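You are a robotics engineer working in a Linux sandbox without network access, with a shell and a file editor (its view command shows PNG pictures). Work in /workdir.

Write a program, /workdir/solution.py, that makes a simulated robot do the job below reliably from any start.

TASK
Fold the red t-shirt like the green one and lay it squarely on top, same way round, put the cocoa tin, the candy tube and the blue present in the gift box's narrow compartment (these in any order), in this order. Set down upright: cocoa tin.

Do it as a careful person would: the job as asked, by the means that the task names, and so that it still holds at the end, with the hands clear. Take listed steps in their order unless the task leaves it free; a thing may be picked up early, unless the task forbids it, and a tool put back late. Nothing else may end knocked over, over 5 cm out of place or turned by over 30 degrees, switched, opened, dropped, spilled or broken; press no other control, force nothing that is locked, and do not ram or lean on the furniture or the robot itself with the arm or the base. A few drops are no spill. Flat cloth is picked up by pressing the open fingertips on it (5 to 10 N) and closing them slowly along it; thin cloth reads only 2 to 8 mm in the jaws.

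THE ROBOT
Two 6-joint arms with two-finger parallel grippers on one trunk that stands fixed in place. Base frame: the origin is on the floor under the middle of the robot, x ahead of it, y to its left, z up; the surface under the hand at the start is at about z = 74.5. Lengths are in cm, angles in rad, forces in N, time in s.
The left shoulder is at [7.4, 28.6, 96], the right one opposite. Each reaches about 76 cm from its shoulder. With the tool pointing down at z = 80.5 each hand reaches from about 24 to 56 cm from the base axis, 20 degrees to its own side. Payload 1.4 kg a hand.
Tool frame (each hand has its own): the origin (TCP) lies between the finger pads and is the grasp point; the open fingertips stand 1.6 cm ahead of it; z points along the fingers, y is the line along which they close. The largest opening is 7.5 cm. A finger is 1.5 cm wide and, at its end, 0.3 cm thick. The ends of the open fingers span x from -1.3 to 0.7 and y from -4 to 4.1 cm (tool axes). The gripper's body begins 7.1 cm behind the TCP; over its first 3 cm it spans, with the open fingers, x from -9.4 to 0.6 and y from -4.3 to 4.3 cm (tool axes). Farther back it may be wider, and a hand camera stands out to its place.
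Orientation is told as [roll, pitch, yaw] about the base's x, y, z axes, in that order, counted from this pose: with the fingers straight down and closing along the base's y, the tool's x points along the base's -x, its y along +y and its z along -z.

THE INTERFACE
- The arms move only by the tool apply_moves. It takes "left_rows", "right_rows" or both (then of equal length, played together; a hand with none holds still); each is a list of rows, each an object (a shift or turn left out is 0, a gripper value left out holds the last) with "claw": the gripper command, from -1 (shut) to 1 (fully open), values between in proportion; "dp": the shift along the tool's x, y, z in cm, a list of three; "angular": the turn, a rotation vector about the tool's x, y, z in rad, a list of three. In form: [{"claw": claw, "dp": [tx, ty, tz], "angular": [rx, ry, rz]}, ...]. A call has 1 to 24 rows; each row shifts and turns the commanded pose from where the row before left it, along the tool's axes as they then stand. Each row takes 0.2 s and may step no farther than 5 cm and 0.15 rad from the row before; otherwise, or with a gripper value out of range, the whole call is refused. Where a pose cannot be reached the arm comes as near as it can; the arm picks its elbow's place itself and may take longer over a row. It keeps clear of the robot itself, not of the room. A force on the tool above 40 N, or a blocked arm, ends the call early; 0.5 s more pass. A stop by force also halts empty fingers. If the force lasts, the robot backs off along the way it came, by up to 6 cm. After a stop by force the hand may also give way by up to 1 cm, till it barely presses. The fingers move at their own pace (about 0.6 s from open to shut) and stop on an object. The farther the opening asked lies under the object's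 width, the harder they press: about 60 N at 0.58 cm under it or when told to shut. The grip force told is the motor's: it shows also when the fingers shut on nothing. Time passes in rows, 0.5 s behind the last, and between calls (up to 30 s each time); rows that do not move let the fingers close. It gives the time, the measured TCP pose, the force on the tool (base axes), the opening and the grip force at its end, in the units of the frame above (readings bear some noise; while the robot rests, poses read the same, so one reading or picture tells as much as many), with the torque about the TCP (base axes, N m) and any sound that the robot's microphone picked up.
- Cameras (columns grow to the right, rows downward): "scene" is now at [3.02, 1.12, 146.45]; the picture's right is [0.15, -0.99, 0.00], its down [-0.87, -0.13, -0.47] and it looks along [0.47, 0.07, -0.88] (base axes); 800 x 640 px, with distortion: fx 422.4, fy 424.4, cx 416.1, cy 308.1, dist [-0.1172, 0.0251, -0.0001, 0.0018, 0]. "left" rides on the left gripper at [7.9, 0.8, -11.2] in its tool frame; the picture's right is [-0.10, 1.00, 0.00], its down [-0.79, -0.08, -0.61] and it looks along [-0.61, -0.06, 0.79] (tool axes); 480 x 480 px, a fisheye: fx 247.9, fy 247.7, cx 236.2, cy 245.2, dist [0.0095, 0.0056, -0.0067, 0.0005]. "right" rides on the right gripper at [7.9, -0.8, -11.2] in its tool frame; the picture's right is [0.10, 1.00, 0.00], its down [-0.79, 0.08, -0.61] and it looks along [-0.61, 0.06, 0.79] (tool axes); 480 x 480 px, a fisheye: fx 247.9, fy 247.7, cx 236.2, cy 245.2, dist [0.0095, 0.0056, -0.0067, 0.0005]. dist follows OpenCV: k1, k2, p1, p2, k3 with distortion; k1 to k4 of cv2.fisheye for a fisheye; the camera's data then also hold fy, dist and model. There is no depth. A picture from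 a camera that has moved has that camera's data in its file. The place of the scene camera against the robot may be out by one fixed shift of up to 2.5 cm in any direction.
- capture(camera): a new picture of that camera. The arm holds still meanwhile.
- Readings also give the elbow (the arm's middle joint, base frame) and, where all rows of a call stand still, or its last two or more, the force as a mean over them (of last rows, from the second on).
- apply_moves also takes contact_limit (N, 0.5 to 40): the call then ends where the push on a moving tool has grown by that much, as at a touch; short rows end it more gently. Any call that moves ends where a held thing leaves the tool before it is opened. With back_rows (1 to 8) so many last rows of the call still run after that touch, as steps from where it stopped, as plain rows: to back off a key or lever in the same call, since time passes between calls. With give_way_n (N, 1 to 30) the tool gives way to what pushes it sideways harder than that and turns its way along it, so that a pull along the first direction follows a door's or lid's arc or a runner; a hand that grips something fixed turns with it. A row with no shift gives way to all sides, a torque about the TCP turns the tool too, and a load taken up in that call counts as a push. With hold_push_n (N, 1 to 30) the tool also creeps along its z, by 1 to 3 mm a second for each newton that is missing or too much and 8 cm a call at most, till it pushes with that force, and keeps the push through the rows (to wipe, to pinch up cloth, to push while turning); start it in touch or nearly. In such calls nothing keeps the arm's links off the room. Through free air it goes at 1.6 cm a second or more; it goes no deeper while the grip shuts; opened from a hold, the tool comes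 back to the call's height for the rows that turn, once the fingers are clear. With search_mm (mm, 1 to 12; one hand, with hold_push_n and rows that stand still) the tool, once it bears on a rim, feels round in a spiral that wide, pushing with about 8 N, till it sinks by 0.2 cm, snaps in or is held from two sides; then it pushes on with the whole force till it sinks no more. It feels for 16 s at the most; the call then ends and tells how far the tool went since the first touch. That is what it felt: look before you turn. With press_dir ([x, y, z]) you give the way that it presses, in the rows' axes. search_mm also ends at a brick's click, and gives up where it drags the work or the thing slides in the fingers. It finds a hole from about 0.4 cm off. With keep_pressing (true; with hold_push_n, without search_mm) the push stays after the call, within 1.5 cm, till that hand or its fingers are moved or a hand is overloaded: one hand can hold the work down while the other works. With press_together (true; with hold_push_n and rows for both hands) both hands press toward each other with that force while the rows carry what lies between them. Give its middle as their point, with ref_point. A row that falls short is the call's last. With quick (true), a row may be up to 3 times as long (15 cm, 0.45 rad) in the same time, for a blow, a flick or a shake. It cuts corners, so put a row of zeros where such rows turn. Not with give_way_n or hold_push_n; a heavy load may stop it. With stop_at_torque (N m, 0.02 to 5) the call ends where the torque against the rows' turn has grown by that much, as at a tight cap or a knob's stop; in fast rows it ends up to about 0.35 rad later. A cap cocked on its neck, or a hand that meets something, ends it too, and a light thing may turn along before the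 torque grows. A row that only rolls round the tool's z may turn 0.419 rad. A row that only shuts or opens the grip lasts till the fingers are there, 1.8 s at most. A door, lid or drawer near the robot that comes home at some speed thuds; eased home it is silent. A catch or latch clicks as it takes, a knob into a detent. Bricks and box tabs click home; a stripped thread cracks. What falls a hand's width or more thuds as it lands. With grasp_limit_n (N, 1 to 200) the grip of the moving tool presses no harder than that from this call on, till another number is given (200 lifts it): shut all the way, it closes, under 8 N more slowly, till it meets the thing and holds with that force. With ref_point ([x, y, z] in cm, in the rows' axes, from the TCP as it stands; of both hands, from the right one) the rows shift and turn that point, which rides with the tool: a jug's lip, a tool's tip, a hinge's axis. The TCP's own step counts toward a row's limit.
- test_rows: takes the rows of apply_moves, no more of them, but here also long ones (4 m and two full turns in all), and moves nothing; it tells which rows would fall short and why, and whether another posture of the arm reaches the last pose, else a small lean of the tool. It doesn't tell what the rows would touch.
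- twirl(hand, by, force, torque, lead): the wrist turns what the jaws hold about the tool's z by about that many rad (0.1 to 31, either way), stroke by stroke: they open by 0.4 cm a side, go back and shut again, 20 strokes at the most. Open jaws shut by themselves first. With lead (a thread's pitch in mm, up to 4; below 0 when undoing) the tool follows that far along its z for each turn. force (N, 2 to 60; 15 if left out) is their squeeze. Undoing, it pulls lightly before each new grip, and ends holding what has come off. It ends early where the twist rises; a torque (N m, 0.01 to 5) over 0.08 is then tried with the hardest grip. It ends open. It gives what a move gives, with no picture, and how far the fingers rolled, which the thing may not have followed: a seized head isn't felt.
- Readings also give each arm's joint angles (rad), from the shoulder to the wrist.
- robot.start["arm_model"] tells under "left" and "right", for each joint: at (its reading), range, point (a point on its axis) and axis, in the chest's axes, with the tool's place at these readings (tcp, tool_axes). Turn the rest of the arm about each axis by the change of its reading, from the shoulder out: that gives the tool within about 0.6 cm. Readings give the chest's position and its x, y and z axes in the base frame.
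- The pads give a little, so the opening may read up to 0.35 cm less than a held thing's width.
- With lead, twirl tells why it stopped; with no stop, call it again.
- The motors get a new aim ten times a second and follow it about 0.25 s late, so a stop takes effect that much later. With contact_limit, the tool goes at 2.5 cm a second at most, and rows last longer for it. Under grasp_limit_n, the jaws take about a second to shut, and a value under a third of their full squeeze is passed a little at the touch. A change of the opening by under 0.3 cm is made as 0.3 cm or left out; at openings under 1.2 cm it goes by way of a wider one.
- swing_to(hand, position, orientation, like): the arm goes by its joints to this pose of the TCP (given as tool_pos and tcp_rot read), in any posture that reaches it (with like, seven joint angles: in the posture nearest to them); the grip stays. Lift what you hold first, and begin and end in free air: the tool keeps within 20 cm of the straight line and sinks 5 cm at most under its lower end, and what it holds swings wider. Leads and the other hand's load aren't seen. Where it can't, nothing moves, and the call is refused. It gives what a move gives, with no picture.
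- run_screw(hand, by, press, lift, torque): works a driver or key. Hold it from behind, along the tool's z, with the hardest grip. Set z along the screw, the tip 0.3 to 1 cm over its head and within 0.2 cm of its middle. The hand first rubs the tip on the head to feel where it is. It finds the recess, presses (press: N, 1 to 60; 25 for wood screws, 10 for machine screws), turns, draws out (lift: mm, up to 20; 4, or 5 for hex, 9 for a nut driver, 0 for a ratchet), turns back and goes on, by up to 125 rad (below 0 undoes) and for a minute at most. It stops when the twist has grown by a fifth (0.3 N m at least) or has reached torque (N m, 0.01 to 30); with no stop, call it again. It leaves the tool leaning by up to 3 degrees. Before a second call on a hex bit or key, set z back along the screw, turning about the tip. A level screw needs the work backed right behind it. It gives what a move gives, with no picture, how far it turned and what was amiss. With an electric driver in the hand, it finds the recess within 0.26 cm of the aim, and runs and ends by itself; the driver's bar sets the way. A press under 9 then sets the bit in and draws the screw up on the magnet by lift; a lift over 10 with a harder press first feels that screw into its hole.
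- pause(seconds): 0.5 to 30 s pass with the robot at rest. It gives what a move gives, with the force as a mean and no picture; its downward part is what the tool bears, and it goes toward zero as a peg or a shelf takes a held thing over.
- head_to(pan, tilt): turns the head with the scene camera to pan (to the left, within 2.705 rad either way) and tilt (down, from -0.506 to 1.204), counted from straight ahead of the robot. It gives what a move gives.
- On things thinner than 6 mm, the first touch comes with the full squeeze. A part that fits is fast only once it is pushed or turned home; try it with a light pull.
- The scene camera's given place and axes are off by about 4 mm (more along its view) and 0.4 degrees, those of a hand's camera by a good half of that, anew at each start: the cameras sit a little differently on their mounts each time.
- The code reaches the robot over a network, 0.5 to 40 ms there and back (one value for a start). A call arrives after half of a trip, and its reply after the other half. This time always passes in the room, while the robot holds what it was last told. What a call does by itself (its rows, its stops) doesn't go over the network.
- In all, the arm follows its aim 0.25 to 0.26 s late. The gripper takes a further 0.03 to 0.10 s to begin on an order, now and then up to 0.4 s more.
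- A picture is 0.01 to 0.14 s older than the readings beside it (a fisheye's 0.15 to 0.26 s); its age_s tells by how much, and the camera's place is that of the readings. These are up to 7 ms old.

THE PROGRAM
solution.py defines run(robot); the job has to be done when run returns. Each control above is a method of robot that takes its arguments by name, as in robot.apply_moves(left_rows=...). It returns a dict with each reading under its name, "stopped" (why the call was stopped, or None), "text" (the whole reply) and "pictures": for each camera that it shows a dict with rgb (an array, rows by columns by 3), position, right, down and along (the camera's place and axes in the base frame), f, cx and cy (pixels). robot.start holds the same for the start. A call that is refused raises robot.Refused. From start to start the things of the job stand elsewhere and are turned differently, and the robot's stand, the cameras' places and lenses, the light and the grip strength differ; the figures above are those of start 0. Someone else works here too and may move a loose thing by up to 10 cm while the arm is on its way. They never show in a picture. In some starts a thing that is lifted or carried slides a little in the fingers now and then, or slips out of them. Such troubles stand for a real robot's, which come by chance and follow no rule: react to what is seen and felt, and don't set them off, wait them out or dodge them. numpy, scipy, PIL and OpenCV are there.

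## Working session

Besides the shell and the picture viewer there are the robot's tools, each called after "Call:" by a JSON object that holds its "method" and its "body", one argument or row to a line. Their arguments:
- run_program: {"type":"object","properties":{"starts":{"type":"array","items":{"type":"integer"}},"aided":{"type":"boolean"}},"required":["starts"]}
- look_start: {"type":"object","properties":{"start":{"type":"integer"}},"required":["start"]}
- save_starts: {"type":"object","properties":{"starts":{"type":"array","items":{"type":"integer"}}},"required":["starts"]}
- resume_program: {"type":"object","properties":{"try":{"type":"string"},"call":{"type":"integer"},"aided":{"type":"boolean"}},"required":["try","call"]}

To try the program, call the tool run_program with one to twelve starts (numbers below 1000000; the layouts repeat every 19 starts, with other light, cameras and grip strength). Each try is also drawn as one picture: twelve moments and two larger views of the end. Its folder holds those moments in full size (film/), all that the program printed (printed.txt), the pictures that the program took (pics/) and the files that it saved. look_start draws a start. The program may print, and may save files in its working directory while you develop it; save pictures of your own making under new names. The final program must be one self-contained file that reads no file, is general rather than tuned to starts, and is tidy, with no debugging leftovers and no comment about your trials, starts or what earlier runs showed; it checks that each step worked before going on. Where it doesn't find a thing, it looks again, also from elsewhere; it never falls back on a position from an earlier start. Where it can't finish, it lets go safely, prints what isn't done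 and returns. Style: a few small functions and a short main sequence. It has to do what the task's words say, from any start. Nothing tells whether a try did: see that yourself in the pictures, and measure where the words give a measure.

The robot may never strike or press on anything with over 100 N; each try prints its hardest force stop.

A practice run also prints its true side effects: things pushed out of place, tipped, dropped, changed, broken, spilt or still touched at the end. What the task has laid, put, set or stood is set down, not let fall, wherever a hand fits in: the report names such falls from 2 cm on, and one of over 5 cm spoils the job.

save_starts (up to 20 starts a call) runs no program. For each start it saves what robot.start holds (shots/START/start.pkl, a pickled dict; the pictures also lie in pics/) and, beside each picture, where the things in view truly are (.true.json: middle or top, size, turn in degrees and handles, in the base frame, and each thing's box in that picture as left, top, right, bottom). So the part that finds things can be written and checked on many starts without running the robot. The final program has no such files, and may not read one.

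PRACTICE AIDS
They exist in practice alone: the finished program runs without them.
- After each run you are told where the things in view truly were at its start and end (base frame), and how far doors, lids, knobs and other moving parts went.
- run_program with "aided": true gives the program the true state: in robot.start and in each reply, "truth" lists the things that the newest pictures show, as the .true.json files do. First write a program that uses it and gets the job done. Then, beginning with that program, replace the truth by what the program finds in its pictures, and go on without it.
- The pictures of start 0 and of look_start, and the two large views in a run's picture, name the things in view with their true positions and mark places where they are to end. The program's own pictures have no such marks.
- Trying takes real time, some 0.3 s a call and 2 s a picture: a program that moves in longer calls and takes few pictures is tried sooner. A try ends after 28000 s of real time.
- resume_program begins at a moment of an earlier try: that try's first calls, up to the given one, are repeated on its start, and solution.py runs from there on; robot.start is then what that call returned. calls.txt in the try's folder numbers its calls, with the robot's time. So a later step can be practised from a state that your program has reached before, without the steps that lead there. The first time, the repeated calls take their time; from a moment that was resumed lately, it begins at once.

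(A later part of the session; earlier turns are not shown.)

```bash
cd /workdir; cat p3_cloth.py dev.py main1.py
```

```text
# ---------------------------------------------------------------- the shirt

SIDE_FOLD = 7.2


def nip(rig, bites, inward, gap, z, lags):
    """Presses one finger on each bite {arm: xy} and one beside the cloth, draws that one in and lifts a little.

    The stroke is longer by the lags {arm: cm}. Gives how far friction held each hand back.
    """
    above = {arm: xyz(bite - inward * gap / 2, z + 1.2 + arm.drop(gap)) for arm, bite in bites.items()}
    rig.shift({arm: above[arm] - arm.at for arm in bites}, gap=gap)
    rig.settle(above)
    stroke = xyz(inward * (gap / 2 - .2), 0)
    free = {arm: (arm.p + stroke + 2 * UP, arm.angles) for arm in bites}
    touch = {arm: arm.p + (z - arm.at[2]) * UP for arm in bites}
    press = {arm: pushing(arm.side, touch[arm], arm.R, -7 * UP) for arm in bites}
    rig.travel({arm: (touch[arm] - .3 * UP, arm.angles) for arm in bites},
               {arm: (p, angles_of(R)) for arm, (p, R) in press.items()}, step=.7, floor=TABLE - 5, weights=(4, 4, 4))
    log(rig, 'down', bites); say('   off', [(arm.at[:2] - above[arm][:2]).round(1) for arm in bites])
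    ends = rig.orient({arm: (arm.p + stroke + xyz(lags[arm] * inward, 0), arm.angles) for arm in bites}, TABLE - 5, (4, 4, 4))
    rig.move({arm: [(p, tool(angles), 0.)] for arm, (p, angles) in ends.items()}, rows=int(gap / .8))
    rig.jaws(bites, 0.)
    log(rig, 'shut', bites); say('   off', [(arm.at[:2] - bite).round(1) for arm, bite in bites.items()])
    lags = {arm: np.clip(lags[arm] + (bite - arm.at[:2]) @ inward - .8, 0, 3) for arm, bite in bites.items()}
    rig.travel(free, step=1.5, floor=TABLE - 5, weights=(3, 3, 3))
    say('   widths', [arm.width for arm in bites])
    return lags


def pinch(rig, bites, inward, gap, z=CLOTH, thinnest=.1):
    """Takes the cloth at the bites {arm: xy}. A hand that gets too little of it tries again, deeper."""
    lags = dict.fromkeys(bites, 0.)
    for deeper in (0, .5, 1):
        lags = nip(rig, {arm: bite + deeper * inward for arm, bite in bites.items()}, inward, gap, z, lags)
        bites = {arm: bite for arm, bite in bites.items() if arm.width < thinnest}
        if not bites:
            return
        say('RETRY pinch')
    raise Trouble('the fingers missed the cloth')


def check_hold(*arms):
    if min(arm.width for arm in arms) < .06:
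        raise Trouble('the cloth slipped out of the fingers')


def make_room(rig, eyes):
    """Slides the shirt away from the robot until the hands have room at its hem. Gives its frame and the box's."""
    L = rig.L
    for slides_left in (2, 1, 0):
        shirt, (box, _) = eyes.look(lambda view: (place(view.outline(largest(view.red), CLOTH, view.wood), SHIRT), find_pile(view)))
        short = 26 - shirt.world(SHIRT)[:, 0].min()
        say('short', round(short, 1))
        if short < 2 or not slides_left:
            return shirt, box
        angles = [shirt.yaw, rad(20), 0]
        rig.travel({L: (shirt(33, 0, 88), angles)}, {L: (shirt(33, 0, TABLE + 3), angles)}, gap=5.)
        p, axes = pushing(L.side, L.p + (CLOTH - L.at[2]) * UP, L.R, -4 * UP)
        rig.travel({L: (p, angles_of(axes))}, {L: (p + xyz((short + 1) * shirt.u, 0), angles_of(axes))},
                   step=.8, floor=TABLE - 5, weights=(4, 4, 4))
        log(rig, 'slid', [L])
        rig.shift({L: xyz(L.at - L.p, 7)})


def half_fold(rig, eyes):
    """Lays the hem on the shoulders, drawing the shirt near on the way. Gives the frame of its upper half."""
    L, R = rig.arms
    shirt, box = make_room(rig, eyes)
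    across = {L: 14.8, R: -14.8}

    def hands(frame, u, height, roll=0.):
        return {arm: (frame(u, v, TABLE + height), [frame.yaw + np.pi / 2, 0, rad(roll)]) for arm, v in across.items()}

    rig.travel({L: hands(shirt, 2, 14)[L], R: ((27, -12, 97), rad([40, 20, 0]))}, gap=3.2)
    rig.travel(hands(shirt, 1.5, 12), hands(shirt, .1, 4.5, -3), weights=(1, .5, 2))
    pinch(rig, {arm: shirt(1.7, v) + eyes.offset(arm, shirt.world(SHIRT), CLOTH, 2) for arm, v in across.items()}, shirt.u, 3.2)
    half = np.linalg.norm(L.at - R.at) / 2 + .3
    across.update({L: half, R: -half})
    near = max(29, shirt.world(SHIRT)[:, 0].min() - 1)
    clear = max(box(u, 12.5)[1] for u in (-12, 0)) + 28.5
    upper = Frame((near - 21.3, np.clip(shirt(28, 0)[1], clear, max(clear, 25))), 0.)
    say('aim', fr(upper))
    rig.travel(hands(shirt, 2, 6), hands(upper, 17, 14), hands(upper, 15.8, 25), hands(upper, 22, 21), hands(upper, 32, 14), step=2.5)
    check_hold(L, R)
    left, right = (upper(34, v) + eyes.offset(arm, upper.world(SHIRT), CLOTH, 3) for arm, v in across.items())
    yaw = heading(left - right) - np.pi / 2
    upper = Frame((left + right) / 2 - 34 * unit(yaw), yaw)
    say('upper', fr(upper))
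    wiped = rig.orient(hands(upper, 41, 1, 15), RIM + 1, (2, 1, 1))
    end = {arm: (upper(37.4, v, TABLE + 1.6), wiped[arm][1]) for arm, v in across.items()}
    rig.travel(hands(upper, 34.4, 12, 5), hands(upper, 36.7, 6.5, 10), end, step=1.5, floor=RIM, weights=(2, 1, 1))
    rig.settle({arm: p for arm, (p, _) in end.items()})
    log(rig, 'there')
    check_hold(L, R)
    rig.jaws(across, 2.)
    rig.shift({arm: xyz(1.2 * upper.u, TABLE + .5 + arm.drop(2.) - arm.at[2]) for arm in across}, step=.8)
    rig.shift({arm: xyz(2.3 * upper.u, 0) for arm in across}, step=1.)
    log(rig, 'wiped')
    return upper


def find_upper(view, guess, z):
    """The frame of the shirt's upper half, by the sleeves that lie flat, and the outline of all of it at the level z."""
    cloth = opened(view.red)
    points = view.outline(cloth, CLOTH, view.wood)
    upper = guess
    for reach, least in ((5, 0), (1.5, .7)):
        local = upper.local(points)
        upper = place(points[(np.abs(local[:, 1]) > 18.5) & (np.abs(outside(local, SHIRT)) < reach)], SHIRT, upper, least)
    return upper, view.outline(largest(view.red), z)


def fold_line(upper, outline):
    """The v of the folded side as a function of u."""
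    u, v = upper.local(outline).T
    side = (np.abs(v + 9.5) < 5.5) & (np.abs(u - 31.5) < 7.5)
    if side.sum() < 20:
        raise Trouble('the side of the shirt is not folded')
    return np.poly1d(np.polyfit(u[side], v[side], 1))


def fold_left(eyes, upper):
    """How much farther in the side fold has to come, as the scene camera shows it past the hand."""
    view = View(eyes.picture('scene'), eyes.shift)
    try:
        seen = find_upper(view, upper, CLOTH)[0]
        return -fold_line(seen, view.outline(opened(view.red), TABLE + 1.5, view.wood))(31) - SIDE_FOLD
    except Trouble:
        say('RETRY no look at the fold')
        return 2.


def side_fold(rig, eyes, upper):
    """Draws the shirt toward the box by its right cuff and folds that side in. Gives the upper half's new frame."""
    L = rig.L
    (upper, outline), (box, _) = eyes.look(lambda view: (find_upper(view, upper, CLOTH), find_pile(view)))
    tell(rig, upper)
    cuff = Frame(upper(30.5, -23.85), upper.yaw - rad(30))

    def hand(u, v, height, yaw, roll):
        return {L: (upper(u, v, TABLE + height), [upper.yaw + rad(yaw), 0, rad(roll)])}

    rig.travel({L: (cuff(0, .3, 88), [cuff.yaw, 0, 0])}, {L: (cuff(0, .3, TABLE + 4.5), [cuff.yaw, 0, rad(3)])}, gap=3.2, weights=(1, .5, 2))
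    offset = eyes.offset(L, thinned(outline), CLOTH, 2)
    pinch(rig, {L: cuff(0, 1.9) + offset}, cuff.v, 3.2)
    room = outside(box.local([upper(u, -8) for u in (22, 44)]), BOX).min()
    drag = np.clip(min(room - 11, upper(24, -8)[1] - 10), 0, 9)
    say('drag', round(drag, 1))
    upper = upper.shifted(offset)
    start = hand(32, -21.3, 6, -15, 10)
    upper = upper.shifted(-drag * upper.v)
    rig.travel(start, hand(32, -21.3, 6, -15, 10), step=1.5)
    rig.travel(hand(31, -16, 10.5, 0, 5), hand(31, -9, 12.5, 0, 0), hand(30.8, -1, 9.5, 5, -5), hand(30.8, 3.5, 3.5, 10, -10), step=2)
    more = np.clip(2 * fold_left(eyes, upper.shifted(-offset)) + 2.2, 0, 10)
    say('more', round(more, 1)); log(rig, 'half', [L])
    end = hand(30.8, upper.local(L.at)[1] + more, 2.5, 15, -40)
    rig.travel(hand(30.8, 3.5 + more / 2, 4.5, 12, -25), end, step=1.5)
    rig.settle({L: end[L][0]})
    log(rig, 'there', [L])
    check_hold(L)
    rig.jaws([L], 2.5)
    rig.shift({L: xyz(upper.v * 3.5, -.3)})
    return upper.shifted(-offset)


def lay(rig, eyes, upper):
    """Lifts the shirt by its folded side and lays it on the pile, its other side first and its front over that."""
    L, R = rig.arms
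    say('expect', fr(upper))
    (upper, outline), (box, pile) = eyes.look(lambda view: (find_upper(view, upper, TABLE + 1.5), find_pile(view)))
    tell(rig, upper)
    u, v = upper.local(outline).T
    near, edge = np.median(u[(u < u.min() + 2.5) & (np.abs(v) < 6)]), fold_line(upper, outline)
    say('near %.1f edge v %.1f..%.1f' % (near, edge(near), edge(42)))
    along, bite, middle = {L: 37., R: near + 2.1}, 3.4, (near + 42.8) / 2
    lean, errors = {L: rad([-3, 0, -35]), R: rad([10, 23, 5])}, {}

    def at_edge(arm, v, z, angles):
        return {arm: (upper(along[arm], edge(along[arm]) + v, z), angles + [upper.yaw, 0, 0])}

    def lifted(v, z):
        return at_edge(L, v, z, lean[L]) | at_edge(R, v, z, lean[R])

    def over(v, height, slope=0., skew=0.):
        """The hands over the pile, where the cloth runs up to them leaning left by the slope."""
        hands = {}
        for arm, sign in (L, 1), (R, -1):
            extra = -edge(along[arm]) - SIDE_FOLD + sign * tilt
            up, left = unit(rad(slope)) * [extra, (extra + sign) / 2]
            hands[arm] = (pile(along[arm] - middle + .1 * sign, v + left + skew * sign, PILE_TOP + height + up) - errors[arm],
                          lean[arm] + [pile.yaw, 0, -rad(slope) / 3 * (arm is R)])
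        return hands

    for arm, look, angles in ((L, rad([-3, 0, -25]), rad([0, 0, 6])), (R, rad([10, 12, 0]), rad([10, 20, 8]))):
        spot = max(along[arm] - middle, 29 - pile.o[0], -6), 4
        rig.travel({arm: (pile(*spot, 92), look + [pile.yaw, 0, 0])}, {arm: (pile(*spot, 85), look + [pile.yaw, 0, 0])}, gap=5.8)
        errors[arm] = eyes.error(arm, pile)
        rig.travel(at_edge(arm, -3 * (arm is R), 86, angles), at_edge(arm, .5, TABLE + 6, angles), weights=(1.2, .7, 4))
        spot = upper(along[arm], edge(along[arm]) + bite) + eyes.offset(arm, thinned(outline), TABLE + 1.5, 2)
        pinch(rig, {arm: spot}, upper.v, 5.8, TABLE + .5, .37 if arm is L else .3)
        if arm is L:
            rig.travel({L: (xyz(L.p, TABLE + 3), lean[L] + [upper.yaw, 0, 0])})
    tilt = 0.
    rig.travel(lifted(3, 90), lifted(-3, 106), over(5, 32.5), step=2.5, weights=(1, 1, .5))
    for tries_left in (2, 1, 0):
        rig.read(rig.robot.pause(seconds=1))
        check_hold(L, R)
        rig.travel(over(4, 30, 0, .5), over(-3.3, 23, 0, 1), over(-7.3, 18.5, 0, 1), step=1.5, floor=RIM, weights=(1, 1, .5))
        off = eyes.near_end(R, errors[R], box, pile) + 11.2
        say('off', round(off, 1), 'tilt', round(tilt, 1)); rig.read(rig.robot.pause(seconds=.5)); tell(rig, None, 'MID')
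        if abs(off) < 1.3 - .2 * tries_left or not tries_left:
            break
        tilt = np.clip(tilt - .4 * off, -1.4, 1.4)
        rig.travel(over(-3.3, 23.5), over(4, 30), over(5, 32.5), step=2, floor=RIM, weights=(1, 1, .5))
    end = over(5, 3, 90)
    rig.travel(over(-7, 14.5, 10, 1), over(-5.6, 12, 20, .5), over(-1.6, 8.9, 45), over(2.7, 5.6, 70), end, step=1.5, floor=RIM)
    rig.settle({arm: p + pile(pile.local(arm.at)[0] - pile.local(p)[0], 0, 0) - pile(0, 0, 0) for arm, (p, _) in end.items()})
    log(rig, 'laid'); snap(rig, 'right'); rig.read(rig.robot.pause(seconds=.5)); tell(rig, None, 'LAID')
    rig.jaws(along, 4.)
    rig.shift({arm: xyz(2.5 * pile.v, 1.5) for arm in along})
    eyes.shift[:2] -= errors[R][:2]
    return pile.shifted(-errors[R][:2])


def pat(rig, pile):
    """Strokes both side folds outward and presses them flat."""
    R = rig.R
    angles = [pile.yaw, rad(20), 0]
    rig.park(rig.L)
    for u, start, v in (-7, 3.5, 6.5), (0, 3.5, 6.5), (7, 3.5, 6.5), (7, -5.3, -6.3), (0, -5.3, -6.3), (-7, -5.3, -6.3):
        rig.travel({R: (pile(u, start, PILE_TOP + 7), angles)}, gap=2.)
        p, axes = pushing(R.side, pile(u, v, PILE_TOP + 1), R.R, -5 * UP)
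        rig.travel({R: (pile(u, start, PILE_TOP + 2.8), R.angles)}, {R: (pile(u, v, PILE_TOP + 1.8), R.angles)},
                   {R: (p, angles_of(axes))}, step=1., floor=TABLE - 5, weights=(4, 4, 4))
        log(rig, 'pat', [R])
        rig.travel({R: (pile(u, v, PILE_TOP + 2), angles)}, {R: (pile(u, v, PILE_TOP + 7), angles)}, step=3, floor=TABLE - 5)


def check_shirt(view, pile):
    """Tells how far (cm) the red shirt's edges lie from the green one's at the most."""
    u, v = pile.local(view.outline(largest(view.red), PILE_TOP + 1.5)).T
    if len(u) < 40:
        raise Trouble('the red shirt is not to be seen')
    edges = np.r_[np.percentile(u, [3, 97]), np.percentile(v, [3, 97])]
    say('edges', edges.round(1))
    return np.abs(edges - [-11.2, 9.6, -9.2, 9.2]).max()

def say(*a):
    with open('log.txt', 'a') as f:
        print(*a, file=f)

_read = Rig.read
def _r(self, reply):
    self.last = reply
    return _read(self, reply)
Rig.read = _r

def log(rig, name, arms=None):
    say('%-7s t=%.0f' % (name, rig.last['t']), ' | '.join('%s %s d%s a%s F%s w %.2f' % (
        a.side[0], a.at.round(1), (a.p - a.at).round(1), np.degrees(angles_of(a.axes)).round(), a.force.round(0), a.width) for a in arms or rig.arms))

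def truth(r, name):
    return next((t for t in r.get('truth', []) if t['name'].startswith(name)), None)

def shirt_frame(r):
    c = np.array(truth(r, 'red')['own_corners'])[:, :2]
    return Frame((c[0] + c[1]) / 2, heading(c[1] - c[0]) - np.pi / 2)

def true_frame(r, name):
    b = truth(r, name)
    return Frame(b['centre'], rad(b['yaw'] + 90))

def fr(F):
    return '(%.1f %.1f %.0f°)' % (*F.o, np.degrees(F.yaw))

def snap(rig, *cams):
    rig.robot.pause(seconds=.5)
    for c in cams:
        r = rig.robot.capture(camera=c)
    return r

def tell(rig, F, name=''):
    t = truth(rig.last, 'red') or truth(rig.robot.pause(seconds=.5), 'red')
    if F is None:
        F = true_frame(rig.last if truth(rig.last, 'folded green') else rig.robot.start, 'folded green')
    if t:
        say('TRUE', name, 'corners', F.local(np.array(t['corners'])).round(1).tolist(), 'own', F.local(np.array(t['own_corners'])).round(1).tolist(), 'neck', F.local(np.array(t['neck'])).round(1), 'top', t['top_z'])

STOP = False


import pickle
def dump(rig, name, facts, *cams):
    rig.read(rig.robot.pause(seconds=.5))
    pics = {c: rig.robot.capture(camera=c)['pictures'][c] for c in cams}
    rig.read(rig.robot.pause(seconds=.5))
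    t = truth(rig.last, 'red')
    G = true_frame(rig.robot.start, 'folded green')
    with open('dump.pkl', 'ab') as f:
        pickle.dump(dict(name=name, facts=facts, pics=pics, truth=rig.last.get('truth'), G=(G.o, G.yaw), arms=[(a.at, a.axes, a.p, a.width, a.force) for a in rig.arms]), f)
    log(rig, name); tell(rig, G, name)
    c = G.local(np.array(t['corners']))
    return c[np.argsort((np.arctan2(c[:, 1], c[:, 0]) - np.pi / 2) % (2 * np.pi))]


# ---------------------------------------------------------------- the job

def retried(step, rig, eyes, *facts):
    """Runs a step of the folding; after trouble it lets go and begins that step anew, with a fresh look."""
    for _ in range(2):
        try:
            return step(rig, eyes, *facts)
        except Trouble as trouble:
            log(rig, 'RETRY'); say(trouble)
            rig.let_go()
    return step(rig, eyes, *facts)


def run(robot):
    rig = Rig(robot)
    eyes = Eyes(rig)
    G = true_frame(robot.start, 'folded green'); say('true', fr(shirt_frame(robot.start)), fr(true_frame(robot.start, 'flat gift')), fr(G))
    undone = ['the red t-shirt', 'the gifts']
    try:
        eyes.look(lambda view: survey(eyes, view))
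        upper = retried(half_fold, rig, eyes)
        upper = retried(side_fold, rig, eyes, upper)
        pile = retried(lay, rig, eyes, upper)
        pat(rig, pile)
        off, box = eyes.look(lambda view: (check_shirt(view, pile), find_box(view, pile.shifted(4.9 * pile.u))))
        rig.read(robot.pause(seconds=.5)); tell(rig, None, 'END')
        undone = [f'the red t-shirt (an edge is {off:.1f} cm off)'] * int(off > 2.5) + ['the gifts']
        undone[-1:] = pack_all(rig, eyes, box)
    except (Trouble, robot.Refused) as trouble:
        log(rig, 'TROUBLE'); say(trouble)
        print('Stopped:', trouble)
        rig.let_go()
    print('Not done: ' + ', '.join(undone) if undone else 'Done.')
```

```bash
cd /workdir; cat p4_items.py
```

```text
# ---------------------------------------------------------------- the gifts

COMPARTMENT = 13.25
STACK_TOP = 81.
FINGER = np.array([[.7, .3, 0], [-1.3, .3, 0], [.6, .9, -3], [-4, .9, -3], [.6, 1.8, -7], [-8, 1.8, -7]])


class Gift:
    """A gift's size, its slot in the box, its colours (body, top), and how it was last seen."""

    def __init__(self, name, width, height, sides, slot, colours):
        self.name, self.width, self.height, self.slot, self.colours = name, width, height, slot, colours
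        self.grip, self.opening = .77 * height, min(width + 2.6, 7.5)
        self.steady = .5 * np.arctan2(width, height)
        self.round = sides > 4
        self.radius = width / 2 / (1 if self.round else np.sqrt(.5))
        self.ring = self.radius * unit((np.arange(sides) + .5) * 2 * np.pi / sides).T
        self.middle, self.yaw, self.lying, self.failed = None, 0., False, []

    @property
    def axis(self):
        return xyz(unit(self.yaw), 0) if self.lying else UP

    def rings(self, middle, yaw, lying):
        """The rims of its foot, of its lid's lower edge and of its top."""
        points = [xyz(p, z) for z in (-self.height / 2, self.height / 2 - .9, self.height / 2) for p in self.ring]
        return middle + Rotation.from_euler('yz', [lying * np.pi / 2, yaw]).apply(points)

    def block(self):
        """The gift as an obstacle: frame, half sizes, rounding and top."""
        if self.lying or not self.round:
            half = (self.height if self.lying else self.width) / 2, self.width / 2
            return Frame(self.middle, self.yaw), half, 0, self.middle[2] + self.width / 2
        return Frame(self.middle, 0), (0, 0), self.radius, self.middle[2] + self.height / 2


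def make_gifts():
    return [Gift('cocoa tin', 4.6, 6., 16, -.7, ('brown', 'gold')),
            Gift('candy tube', 3.6, 7.5, 16, 6.1, ('stripes', 'white')),
            Gift('blue present', 4.2, 3.6, 4, -7.6, ('blue', 'blue'))]


def votes_for(view, gift):
    """Where the picture speaks for (1) or against (-1) the gift's body and its top, and where to start looking."""
    cloth = grown(opened(view.red & ~view.brown & ~grown(view.white, 3), 9), 9)
    body, top = (getattr(view, colour) & view.free & ~cloth for colour in gift.colours)
    seeds = opened(body | top & view.gold, 2)
    size = 7 if view.lens is cv2 else 17
    body = closed(opened(body, 2), size)
    against = view.free & (view.bare | view.pale & ~top) & ~closed(seeds, 2 * size)
    return [own * 1. - (against & ~own) for own in (body, top)], grown(seeds, size)


def likeness(view, votes, rings):
    """The votes within a gift's outline in the picture, the outline's area, and the contrast across it."""
    foot, neck, top = view.pixels(rings).reshape(3, -1, 2).astype(np.float32)
    outline = cv2.convexHull(np.vstack([foot, top]))[:, 0]
    (x0, y0), (x1, y1) = np.clip([outline.min(0), outline.max(0) + 2], 0, view.free.shape[::-1]).astype(int)
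    if x1 <= x0 or y1 <= y0:
        return 0, 1, 0
    parts = [(1, np.vstack([foot, neck])), (2, np.vstack([neck, top]))]
    lid, axis = rings[-len(top):].mean(0), rings[-1] - rings[len(top) - 1]
    labels = np.zeros((y1 - y0, x1 - x0), np.uint8)
    for label, points in parts if (view.eye - lid) @ axis > 0 else parts[::-1]:
        cv2.fillConvexPoly(labels, cv2.convexHull((16 * (points - [x0, y0])).astype(np.int32)), label, shift=4)
    sides = np.roll(outline, -1, 0) - outline
    lengths = np.linalg.norm(sides, axis=1) + 1e-6
    points = outline[:, None] + sides[:, None] * np.linspace(.05, .95, 10)[:, None]
    across = (sides[:, ::-1] * [1.3, -1.3] / lengths[:, None])[:, None]
    inner, outer = (cv2.remap(view.colour, (points + s * across).astype(np.float32), None, cv2.INTER_LINEAR) for s in (-1, 1))
    contrast = np.tanh(np.linalg.norm(inner - outer, axis=2) / .45).mean(1) @ lengths / lengths.sum()
    return sum(vote[y0:y1, x0:x1][labels == k + 1].sum() for k, vote in enumerate(votes)), cv2.contourArea(outline) + 1, contrast


def fit_outline(view, votes, rings_at, first, steps, doubts):
    """The values near the first for which rings_at(values) suit the picture best: score, share of votes, values."""
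    x = first = np.array(first, float)
    area = likeness(view, votes, rings_at(x))[1]

    def score(x):
        votes_in, _, contrast = likeness(view, votes, rings_at(x))
        return votes_in / area + contrast * (scale < .4) - .02 * np.sum(((x - first) / doubts) ** 2)

    for scale in (1, .5, .3, .15, .07):
        best = score(x)
        for _ in range(6):
            before = best
            for step in scale * np.vstack([steps, np.negative(steps)]):
                if (value := score(x + step)) > best:
                    x, best = x + step, value
            if best == before:
                break
    votes_in, final, contrast = likeness(view, votes, rings_at(x))
    return best * area + (final - area) * contrast, votes_in / final, x


def find_gift(view, gift, wall):
    """Looks for the gift in the picture and notes how it stands. Tells whether it is there."""
    votes, seeds = votes_for(view, gift)
    _, _, stats, centres = cv2.connectedComponentsWithStats(seeds.astype(np.uint8))
    fits = []
    for k in 1 + np.argsort(-stats[1:, 4])[:6]:
        spot = hit(view.eye, view.rays([centres[k]]), TABLE + 2.5)[0]
        area = (gift.width * view.K[0, 0] / np.linalg.norm(xyz(spot, TABLE + 2.5) - view.eye)) ** 2
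        if not (15 < spot[0] < 77 and wall - 1 < spot[1] < 30 and .3 < stats[k, 4] / area < 7):
            continue
        poses = [(False, 0)] + [(True, yaw) for yaw in rad([0, 90, 180, 270])] if gift.round else [(False, 0), (False, .8)]
        for lying, yaw in poses:
            z = TABLE + (gift.width if lying else gift.height) / 2
            sight = xyz(spot, z) - view.eye
            steps = [[1, 0, 0, 0], [0, 1, 0, 0], [*1.5 * sight / np.linalg.norm(sight), 0], [0, 0, 0, .4]]
            score, share, x = fit_outline(view, votes, lambda x: gift.rings(x[:3], x[3], lying), [*spot, z, yaw],
                                          steps[:3 if gift.round and not lying else 4], [9, 9, .2, 9])
            rings = gift.rings(x[:3], x[3], lying)
            own, wide = (likeness(view, [votes[0] > 0] * 2, x[:3] + scale * (rings - x[:3]))[0] for scale in (1.15, 2))
            fits.append((score / area - .1 * lying - 3 * (wide - own) / (own + 1), share, x[:3], x[3], lying))
    fits.sort(key=lambda fit: -fit[0])
    say('find', gift.name, *['%.2f %.2f %s %d %d;' % (a, q, b.round(1), np.degrees(c), d) for a, q, b, c, d in fits[:2]])
    if not fits or fits[0][0] < 1.4 or fits[0][1] < .2:
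        return False
    gift.middle, gift.yaw, gift.lying = fits[0][2:]
    return True


def refind_gift(view, gift):
    """Corrects the gift's place by a hand camera's picture. Tells whether it is still about there."""
    axes = Rotation.align_vectors([gift.middle - view.eye], [UP])[0].as_matrix()
    _, share, x = fit_outline(view, votes_for(view, gift)[0], lambda x: gift.rings(gift.middle + axes @ x[:3], gift.yaw + x[3], gift.lying),
                              np.zeros(4), np.diag([1, 1, .8, .2])[:3 if gift.round and not gift.lying else 4], [2, 2, .8, .3])
    say('refind', gift.name, round(share, 2), (axes @ x[:3]).round(1), np.degrees(x[3]).round())
    if share < .3 or np.linalg.norm(x[:3]) > 3:
        return False
    gift.middle, gift.yaw = gift.middle + axes @ x[:3], gift.yaw + x[3]
    return True


def in_hand(view, arm, gift, held):
    """The gift's rims in the tool's axes as the hand's camera shows them, for it may slide between the pads."""
    def slid(x):
        return (held - [0, 0, -1.2]) @ turned([0, x[2], 0]).T + [x[0], x[3], x[1] - 1.2]

    _, share, x = fit_outline(view, votes_for(view, gift)[0], lambda x: arm.at + slid(x) @ arm.axes.T, np.zeros(4),
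                              np.vstack([np.diag([.8, .8, .15, .3]), [-.6, .8, 0, 0], [-.4, 0, .15, 0]]), [1.2, 1.2, .2, .25])
    say('in hand', round(share, 2), x.round(2))
    return slid(x) if share > .3 else held


def box_blocks(box):
    """The box's walls and the shirts in it as obstacles."""
    walls = [(17.8, 0, .3, 12.5), (8.8, 0, .3, 12.5), (-17.8, 0, .3, 12.5), (0, 12.3, 18, .3), (0, -12.3, 18, .3)]
    return ([(Frame(box(u, v), box.yaw), half, 0, RIM) for u, v, *half in walls]
            + [(Frame(box(-4.9, 0), box.yaw), (11.5, 10), 0, STACK_TOP)])


def distance(points, radii, blocks):
    """The least distance of balls from the blocks."""
    return min((beyond(np.c_[beyond(np.abs(frame.local(points)) - half) - rounding, points[:, 2] - top]) - radii).min()
               for frame, half, rounding, top in blocks)


def clearance(rig, p, angles, gap, blocks):
    """How clear of everything (cm) the right hand is in this pose."""
    R = tool(angles)
    fingers = np.vstack([FINGER + [0, gap / 2, 0], (FINGER + [0, gap / 2, 0]) * [1, -1, 1]])
    points = np.vstack([p + fingers @ R.T, shape('right', p, R)[0][BODY]])
    clear = distance(points, np.r_[np.full(len(fingers), -.5), RADII[BODY]], blocks)
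    platform = beyond(np.c_[points[:len(fingers), 0] - 17, points[:len(fingers), 2] - 87]).min()
    return min(clear, 2 * platform, 2 - 2 * rig.lacks({rig.R: (p, R)}, TABLE - .5).max())


def grasp_point(gift, middle, angles, axis=UP):
    """Where the fingertips are when they hold the gift."""
    return middle + (gift.grip - gift.height / 2) * axis + tool(angles) @ [.5, 0, 1.1]


def leeway(rig, p, angles, gap, blocks):
    """The least clearance on the way to that pose along the fingers."""
    return min(clearance(rig, p - back * tool(angles)[:, 2], angles, gap, blocks) for back in (0, 4, 8))


def takes(rig, gift, blocks):
    """The ways to take the gift: merit, the hand's angles, and the hand's tilt once the gift is upright."""
    outward = heading(gift.middle[:2] - BASE['right'])
    period = np.pi if gift.lying else np.pi / 2
    yaws = rad(np.arange(-100, 101, 10)) if gift.round and not gift.lying else (gift.yaw - outward) % period - np.arange(-1, 3) * period
    return [(leeway(rig, grasp_point(gift, gift.middle, angles, gift.axis), angles, gift.opening, blocks) - .3 * abs(yaw)
             - sum(np.linalg.norm(angles - tried) < .3 for tried in gift.failed),
             angles, tilt + gift.lying * np.pi / 2 * np.cos(angles[0] - gift.yaw))
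            for yaw in yaws if abs(yaw) < 2 for tilt in rad(np.arange(-55 * gift.lying, 51, 5)) for angles in [np.array([outward + yaw, tilt, 0])]]


def puts(rig, gift, blocks, spot, yaws, tilts):
    """The ways to stand the gift on the spot: merit, the hand's angles, and the spot."""
    middle = spot + gift.height / 2 * UP
    return [(leeway(rig, grasp_point(gift, middle, angles), angles, gift.width + 1.6, blocks), angles, spot)
            for yaw in yaws for tilt in tilts for angles in [np.array([yaw, tilt, 0])]]


def pairing(gift, starts, ends):
    """The best take and put that leave the gift about upright: merit, angles, angles and spot."""
    return max(((min(a, b) + .1 * max(a, b) - .5 * abs(put[1]) - .7 * abs(put[1] - tilt) / gift.steady, take, put, spot)
                for a, take, tilt in starts for b, put, spot in ends if abs(put[1] - tilt) <= gift.steady),
               key=lambda plan: plan[0], default=(-99, None, None, None))


def plan_gift(rig, gift, blocks, box):
    """The best move of the gift into its slot or else to a place from where it can be taken there."""
    starts = takes(rig, gift, blocks)
    ends = [(merit - abs(put[0] - box.yaw), put, spot) for merit, put, spot in
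            puts(rig, gift, blocks, box(COMPARTMENT, gift.slot, BOX_FLOOR), box.yaw + rad([-10, 0, 10, 20, 30]), rad(np.arange(0, 51, 5)))]
    plan = pairing(gift, starts, ends)
    best, put, _ = max(ends, key=lambda end: end[0])
    if plan[0] > min(best, 1.5) - 1.2:
        return plan
    tilt = max(starts, key=lambda start: start[0] - .5 * abs(start[2] - put[1]))[2]
    ends = []
    for spot in (np.array([x, y, TABLE]) for x in range(32, 57, 4) for y in np.arange(rig.wall + 6, 15, 3)):
        if distance(spot[None], gift.radius + 2.5, blocks) > 0 and abs(box.local(spot)[1]) > 12:
            yaws = heading(spot[:2] - BASE['right']) + rad([-30, 0, 30] if tilt >= 0 else [-90, -60, 60, 90])
            again = max(puts(rig, gift, blocks, spot, yaws if tilt >= 0 else yaws[:1] + np.pi / 2, [put[1]]), key=lambda end: end[0])
            ends += [(min(merit, again[0]) - .01 * np.linalg.norm(spot - gift.middle), angles, spot) for merit, angles, _ in
                     puts(rig, gift, blocks, spot, [again[1][0]] if tilt >= 0 else yaws, [tilt])]
    detour = pairing(gift, starts, ends)
    return (detour[0] - 1,) + detour[1:] if detour[0] > plan[0] + .7 else plan


def carry_height(held, stops, blocks):
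    """By how much the stops (point, angles) must rise for the hand and the points it holds to pass over everything."""
    poses = [(p + (q - p) * t, tool(a + (b - a) * t)) for (p, a), (q, b) in zip(stops, stops[1:]) for t in np.linspace(0, 1, 9)]
    points = np.vstack([np.vstack([p + held @ R.T, shape('right', p, R)[0]]) for p, R in poses])
    radii = np.tile(np.r_[np.zeros(len(held)), RADII], len(poses))
    return next((rise for rise in range(4, 13) if distance(points + rise * UP, radii, blocks) > 1.6), 13)


def take_gift(rig, eyes, gift, take):
    """Grips the gift where the hand's camera shows it. Gives its rims in the tool's axes."""
    R = rig.R

    def before(back):
        return grasp_point(gift, gift.middle, take, gift.axis) - back * tool(take)[:, 2]

    high = max(before(8)[2], 90)
    rig.travel({R: (xyz(R.p, max(R.p[2], high)), R.angles)}, {R: (xyz(before(8), high), take)}, {R: (before(8), take)}, gap=gift.opening)
    for back in (4, 0):
        if not refind_gift(eyes.hand(R), gift):
            raise Trouble(f'the {gift.name} is no longer where it was')
        if gift.lying or not gift.round:
            take[0] += (gift.yaw - take[0] + np.pi / 4) % (np.pi / 2) - np.pi / 4
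        rig.travel({R: (before(back) + R.p - R.at, take)}, step=1.5, floor=TABLE - 2, weights=(3, 3, 3))
        rig.settle({R: before(back)}, 1)
    rig.jaws([R], 0., grasp_limit_n=20)
    log(rig, 'grip', [R]); say('   want', before(0).round(1))
    if abs(R.width - gift.width) > .7:
        raise Trouble('missed the ' + gift.name)
    return (gift.rings(gift.middle, gift.yaw, gift.lying) - R.at) @ R.axes


def resting(gift, held, axes, spot):
    """Where the fingertips are when the gift that they hold in these axes rests on the spot."""
    rims = held @ axes.T
    return spot - xyz(rims[:2 * len(gift.ring)].mean(0), rims[:, 2].min())


def leaning(gift, held, axes, yaw):
    """By how much (rad) the top of the gift that is held in these axes leans toward the yaw."""
    return np.arcsin(np.clip((axes @ (held[-1] - held[len(gift.ring) - 1]))[:2] @ unit(yaw) / gift.height, -1, 1))


def set_down(rig, eyes, gift, held, spot, box):
    """Lowers the gift on the spot, by what the hand's camera shows of it and of the box."""
    R = rig.R
    hover = R.p, R.angles
    for tries_left in (2, 1, 0):
        view = eyes.hand(R)
        held = in_hand(view, R, gift, held)
        fix = in_compartment(box, spot) and fix_hand(R, view, view.rims(), lambda points: off_rims(box.local(points)), RIM, 1.)
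        shift, turn = fix or (np.zeros(3), np.eye(3))
        lean = leaning(gift, held, turn @ R.axes, R.angles[0])
        if abs(lean) > .7 * gift.steady:
            rig.travel({R: (R.p, R.angles + [0, lean - np.clip(lean, -.5 * gift.steady, .5 * gift.steady), 0])}, weights=(3, 3, 3))
        for height in (3.6, 1.2):
            goal = resting(gift, held, turn @ R.axes, spot) - shift + height * UP
            rig.shift({R: goal - R.at}, step=1.)
            rig.settle({R: goal})
        log(rig, 'low %d' % np.degrees(lean), [R]); say('   want', goal.round(1))
        if R.at[2] < goal[2] + .8:
            rig.shift({R: xyz([0, 0], goal[2] - 2.2 - R.at[2])}, step=.6)
            log(rig, 'set', [R])
            lean = leaning(gift, in_hand(eyes.hand(R), R, gift, held), turn @ R.axes, R.angles[0])
            say('   lean', np.degrees(lean).round())
            if abs(lean) < 1.25 * gift.steady or not tries_left:
                return
        say('RETRY set')
        rig.travel({R: hover}, step=2)
    raise Trouble(f'the {gift.name} does not go down')


def move_gift(rig, eyes, gift, plan, blocks, box):
    R = rig.R
    _, take, put, spot = plan
    say('plan', gift.name, round(plan[0], 1), np.degrees(take[:2]).round(), np.degrees(put[:2]).round(), box.local(spot).round(1))
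    held = take_gift(rig, eyes, gift, take)
    stops = [(R.p, take), (resting(gift, held, tool(put), spot), put)]
    if in_compartment(box, spot):
        beside = xyz(box.u + box.v * (np.clip(box.local(R.p)[1], -16, 16) - gift.slot), 0)
        stops.insert(1, (stops[1][0] + beside, (take + 2 * put) / 3))
    rise = carry_height(held, stops, blocks) + 1
    way = [{R: (p + rise * UP, angles)} for p, angles in stops]
    try:
        rig.travel(*way, step=2.5, weights=(1, 3, 3))
        set_down(rig, eyes, gift, held, spot, box)
    except Trouble as trouble:
        log(rig, 'TROUBLE', [R]); say(trouble)
        if R.width > gift.width - 1 and 'left the tool' not in str(trouble):
            rig.travel({R: (xyz(R.p, way[-1][R][0][2]), R.angles)}, way[0], {R: stops[0]}, step=2)
        raise
    finally:
        rig.move({R: [(None, None, gift.width + 1.8)]}, rows=3)
        rig.shift({R: -5 * R.R[:, 2] + 2 * UP}, step=2)
    gift.middle = spot + gift.height / 2 * UP


def in_compartment(box, point):
    return np.all(np.abs(box.local(point) - [COMPARTMENT, 0]) < [4.2, 12])


def find_gifts(rig, eyes, gifts):
    """The gifts that are to be seen; the right hand's camera helps to look for those that the head's misses."""
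    def views():
        yield from eyes.scenes()
        for x, y in (34, -30), (44, -32), (46, -14):
            rig.travel({rig.R: ((x, y, 98), [0, 0, 0])})
            yield eyes.hand(rig.R).hide_hand(rig.R)

    seen = []
    for view in views():
        seen += [gift for gift in gifts if gift not in seen and find_gift(view, gift, rig.wall)]
        if len(seen) == len(gifts):
            break
    return seen


def pack_all(rig, eyes, box):
    """Moves gifts until a look shows them all in the compartment, the tin upright. Gives the names of those that are not."""
    gifts = make_gifts()
    rig.spare[0] = .12
    for moves_left in range(12, -1, -1):
        seen = find_gifts(rig, eyes, gifts)
        loose = [gift for gift in seen if not in_compartment(box, gift.middle) or gift.lying and gift is gifts[0]]
        blocks = {gift: box_blocks(box) + [other.block() for other in seen if other is not gift] for gift in loose}
        plans = {gift: plan_gift(rig, gift, blocks[gift], box) for gift in loose}
        gift = max(loose, key=lambda gift: plans[gift][0], default=None)
        if not gift or plans[gift][0] < -3.5 or not moves_left:
            return [gift.name for gift in gifts if gift in loose or gift not in seen]
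        try:
            move_gift(rig, eyes, gift, plans[gift], blocks[gift], box)
        except Trouble as trouble:
            log(rig, 'RETRY', [rig.R]); say(trouble); snap(rig, 'right')
            gift.failed.append(plans[gift][1])
            rig.jaws([rig.R], gift.opening)
```

```bash
cd /workdir; F=""; for s in 28 24 30 20 21 23; do F="$F $(ls runs/032_start$s/pics/*_right.png | sed -n '5p')"; done; echo $F; python3 mont.py v/m.png 3 520 $F; cat mont.py; sed -n '/^expect/,/^off/p' runs/032_start28/log.txt | head -50
```

```text
runs/032_start28/pics/089_right.png runs/032_start24/pics/089_right.png runs/032_start30/pics/091_right.png runs/032_start20/pics/087_right.png runs/032_start21/pics/088_right.png runs/032_start23/pics/090_right.png
import sys,cv2,numpy as np,glob
# mont.py out cols size files...
out,cols,h=sys.argv[1],int(sys.argv[2]),int(sys.argv[3])
ims=[]
for f in sys.argv[4:]:
    im=cv2.imread(f); im=cv2.resize(im,(int(im.shape[1]*h/im.shape[0]),h),interpolation=cv2.INTER_AREA)
    cv2.putText(im,f.split('/')[-1][:-4],(3,14),0,0.5,(255,255,255),1); ims.append(im)
rows=[np.hstack(ims[i:i+cols]) for i in range(0,len(ims),cols)]
w=max(r.shape[1] for r in rows)
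cv2.imwrite(out,np.vstack([np.pad(r,((0,0),(0,w-r.shape[1]),(0,0))) for r in rows]))
expect (12.4 23.8 3°)
place (12.1 22.7 5°) 1.0
place (12.1 22.7 5°) 1.0
place (46.3 -10.0 -5°) 1.0
box [ 51.32 -10.39  -0.09] 0.59
TRUE  corners [[34.6, 25.0], [24.6, 20.2], [21.7, -6.0], [44.4, -5.4]] own [[37.9, -4.0], [36.9, 15.0], [34.6, 25.0], [33.5, 9.3]] neck [42.9 -0.3] top 79.7
near 21.3 edge v -6.6..-6.5
fix left [ 0.6 -0.4  0.5] [-4. -2.  2.] 1.0 224
fix left [ 0.7 -0.5  0.1] [-1. -2.  4.] 1.0 284
down    t=92 l [49.1 20.3 75.4] d[-0.9  0.5 -3.9] a[6. 1. 5.] F[-1.  0. 11.] w 5.77
   off [array([ 0.3, -0. ])]
shut    t=95 l [48.8 21.6 75.3] d[-0.9  2.  -3.8] a[5. 1. 4.] F[ 3. -4. 16.] w 0.81
   off [array([ 0.3, -1.7])]
   widths [0.76]
fix right [ 0.7 -1.1 -0.3] [-3. -2.  0.] 1.0 239
fix right [ 0.5  1.2 -0.3] [-0.  3. -2.] 0.74 160
down    t=111 r [35.5 17.7 75.8] d[-1.3 -2.8 -3.7] a[16. 21.  8.] F[-1. -0.  6.] w 5.77
   off [array([0.1, 0.3])]
shut    t=114 r [35.5 16.7 75.3] d[-1.5  0.9 -3.3] a[15. 19.  2.] F[-2. -9.  9.] w 0.00
   off [array([ 0.3, -3.6])]
   widths [0.0]
RETRY pinch
down    t=121 r [35.3 18.2 75.9] d[-1.1 -2.4 -2.8] a[15. 23.  8.] F[-0. -0.  4.] w 5.82
   off [array([-0.1,  0.3])]
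shut    t=124 r [35.1 17.5 75.5] d[-1.4  3.7 -2.4] a[15. 22.  2.] F[ -3. -12.   9.] w 0.00
   off [array([-0. , -3.3])]
   widths [0.0]
RETRY pinch
down    t=131 r [35.5 18.8 76. ] d[-1.4 -2.6 -3.7] a[15. 24. 10.] F[-1. -1.  6.] w 5.77
   off [array([0.2, 0.4])]
shut    t=134 r [35.5 17.7 75.4] d[-1.9  4.2 -3.1] a[14. 23.  2.] F[ -2. -14.  12.] w 0.00
   off [array([ 0.4, -3.6])]
   widths [0.0]
RETRY pinch
RETRY   t=136 l [48.5 23.7 77.8] d[-0.1 -0.2 -0.3] a[  2.   1. -34.] F[-2. -1.  1.] w 0.71 | r [35.4 21.7 79.1] d[0.2 0.  1.8] a[16. 26. 11.] F[1. 3. 0.] w 0.00
the fingers missed the cloth
expect (12.4 23.8 3°)
place (11.7 23.2 6°) 1.0
place (11.9 23.0 6°) 1.0
place (46.3 -10.0 -5°) 1.0
box [ 51.32 -10.32  -0.09] 0.59
TRUE  corners [[34.6, 25.0], [24.5, 20.2], [21.6, -5.4], [44.0, -5.6]] own [[38.2, -2.6], [36.9, 15.2], [34.6, 25.0], [33.9, 9.9]] neck [42.8 -0.3] top 79.6
near 21.3 edge v -6.1..-6.3
fix left [ 0.6 -0.4  0.5] [-4. -2.  2.] 1.0 222
fix left [ 0.6 -0.5  0.2] [-1. -2.  3.] 1.0 291
down    t=156 l [48.6 21.7 75.3] d[-0.7  0.7 -3.5] a[6. 1. 5.] F[-1. -1. 10.] w 5.82
   off [array([-0.1,  0. ])]
shut    t=158 l [48.3 23.5 75.3] d[-0.7  1.6 -3.5] a[6. 0. 4.] F[ 1. -3. 15.] w 0.76
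   off [array([-0.1, -1.1])]
   widths [0.71]
```

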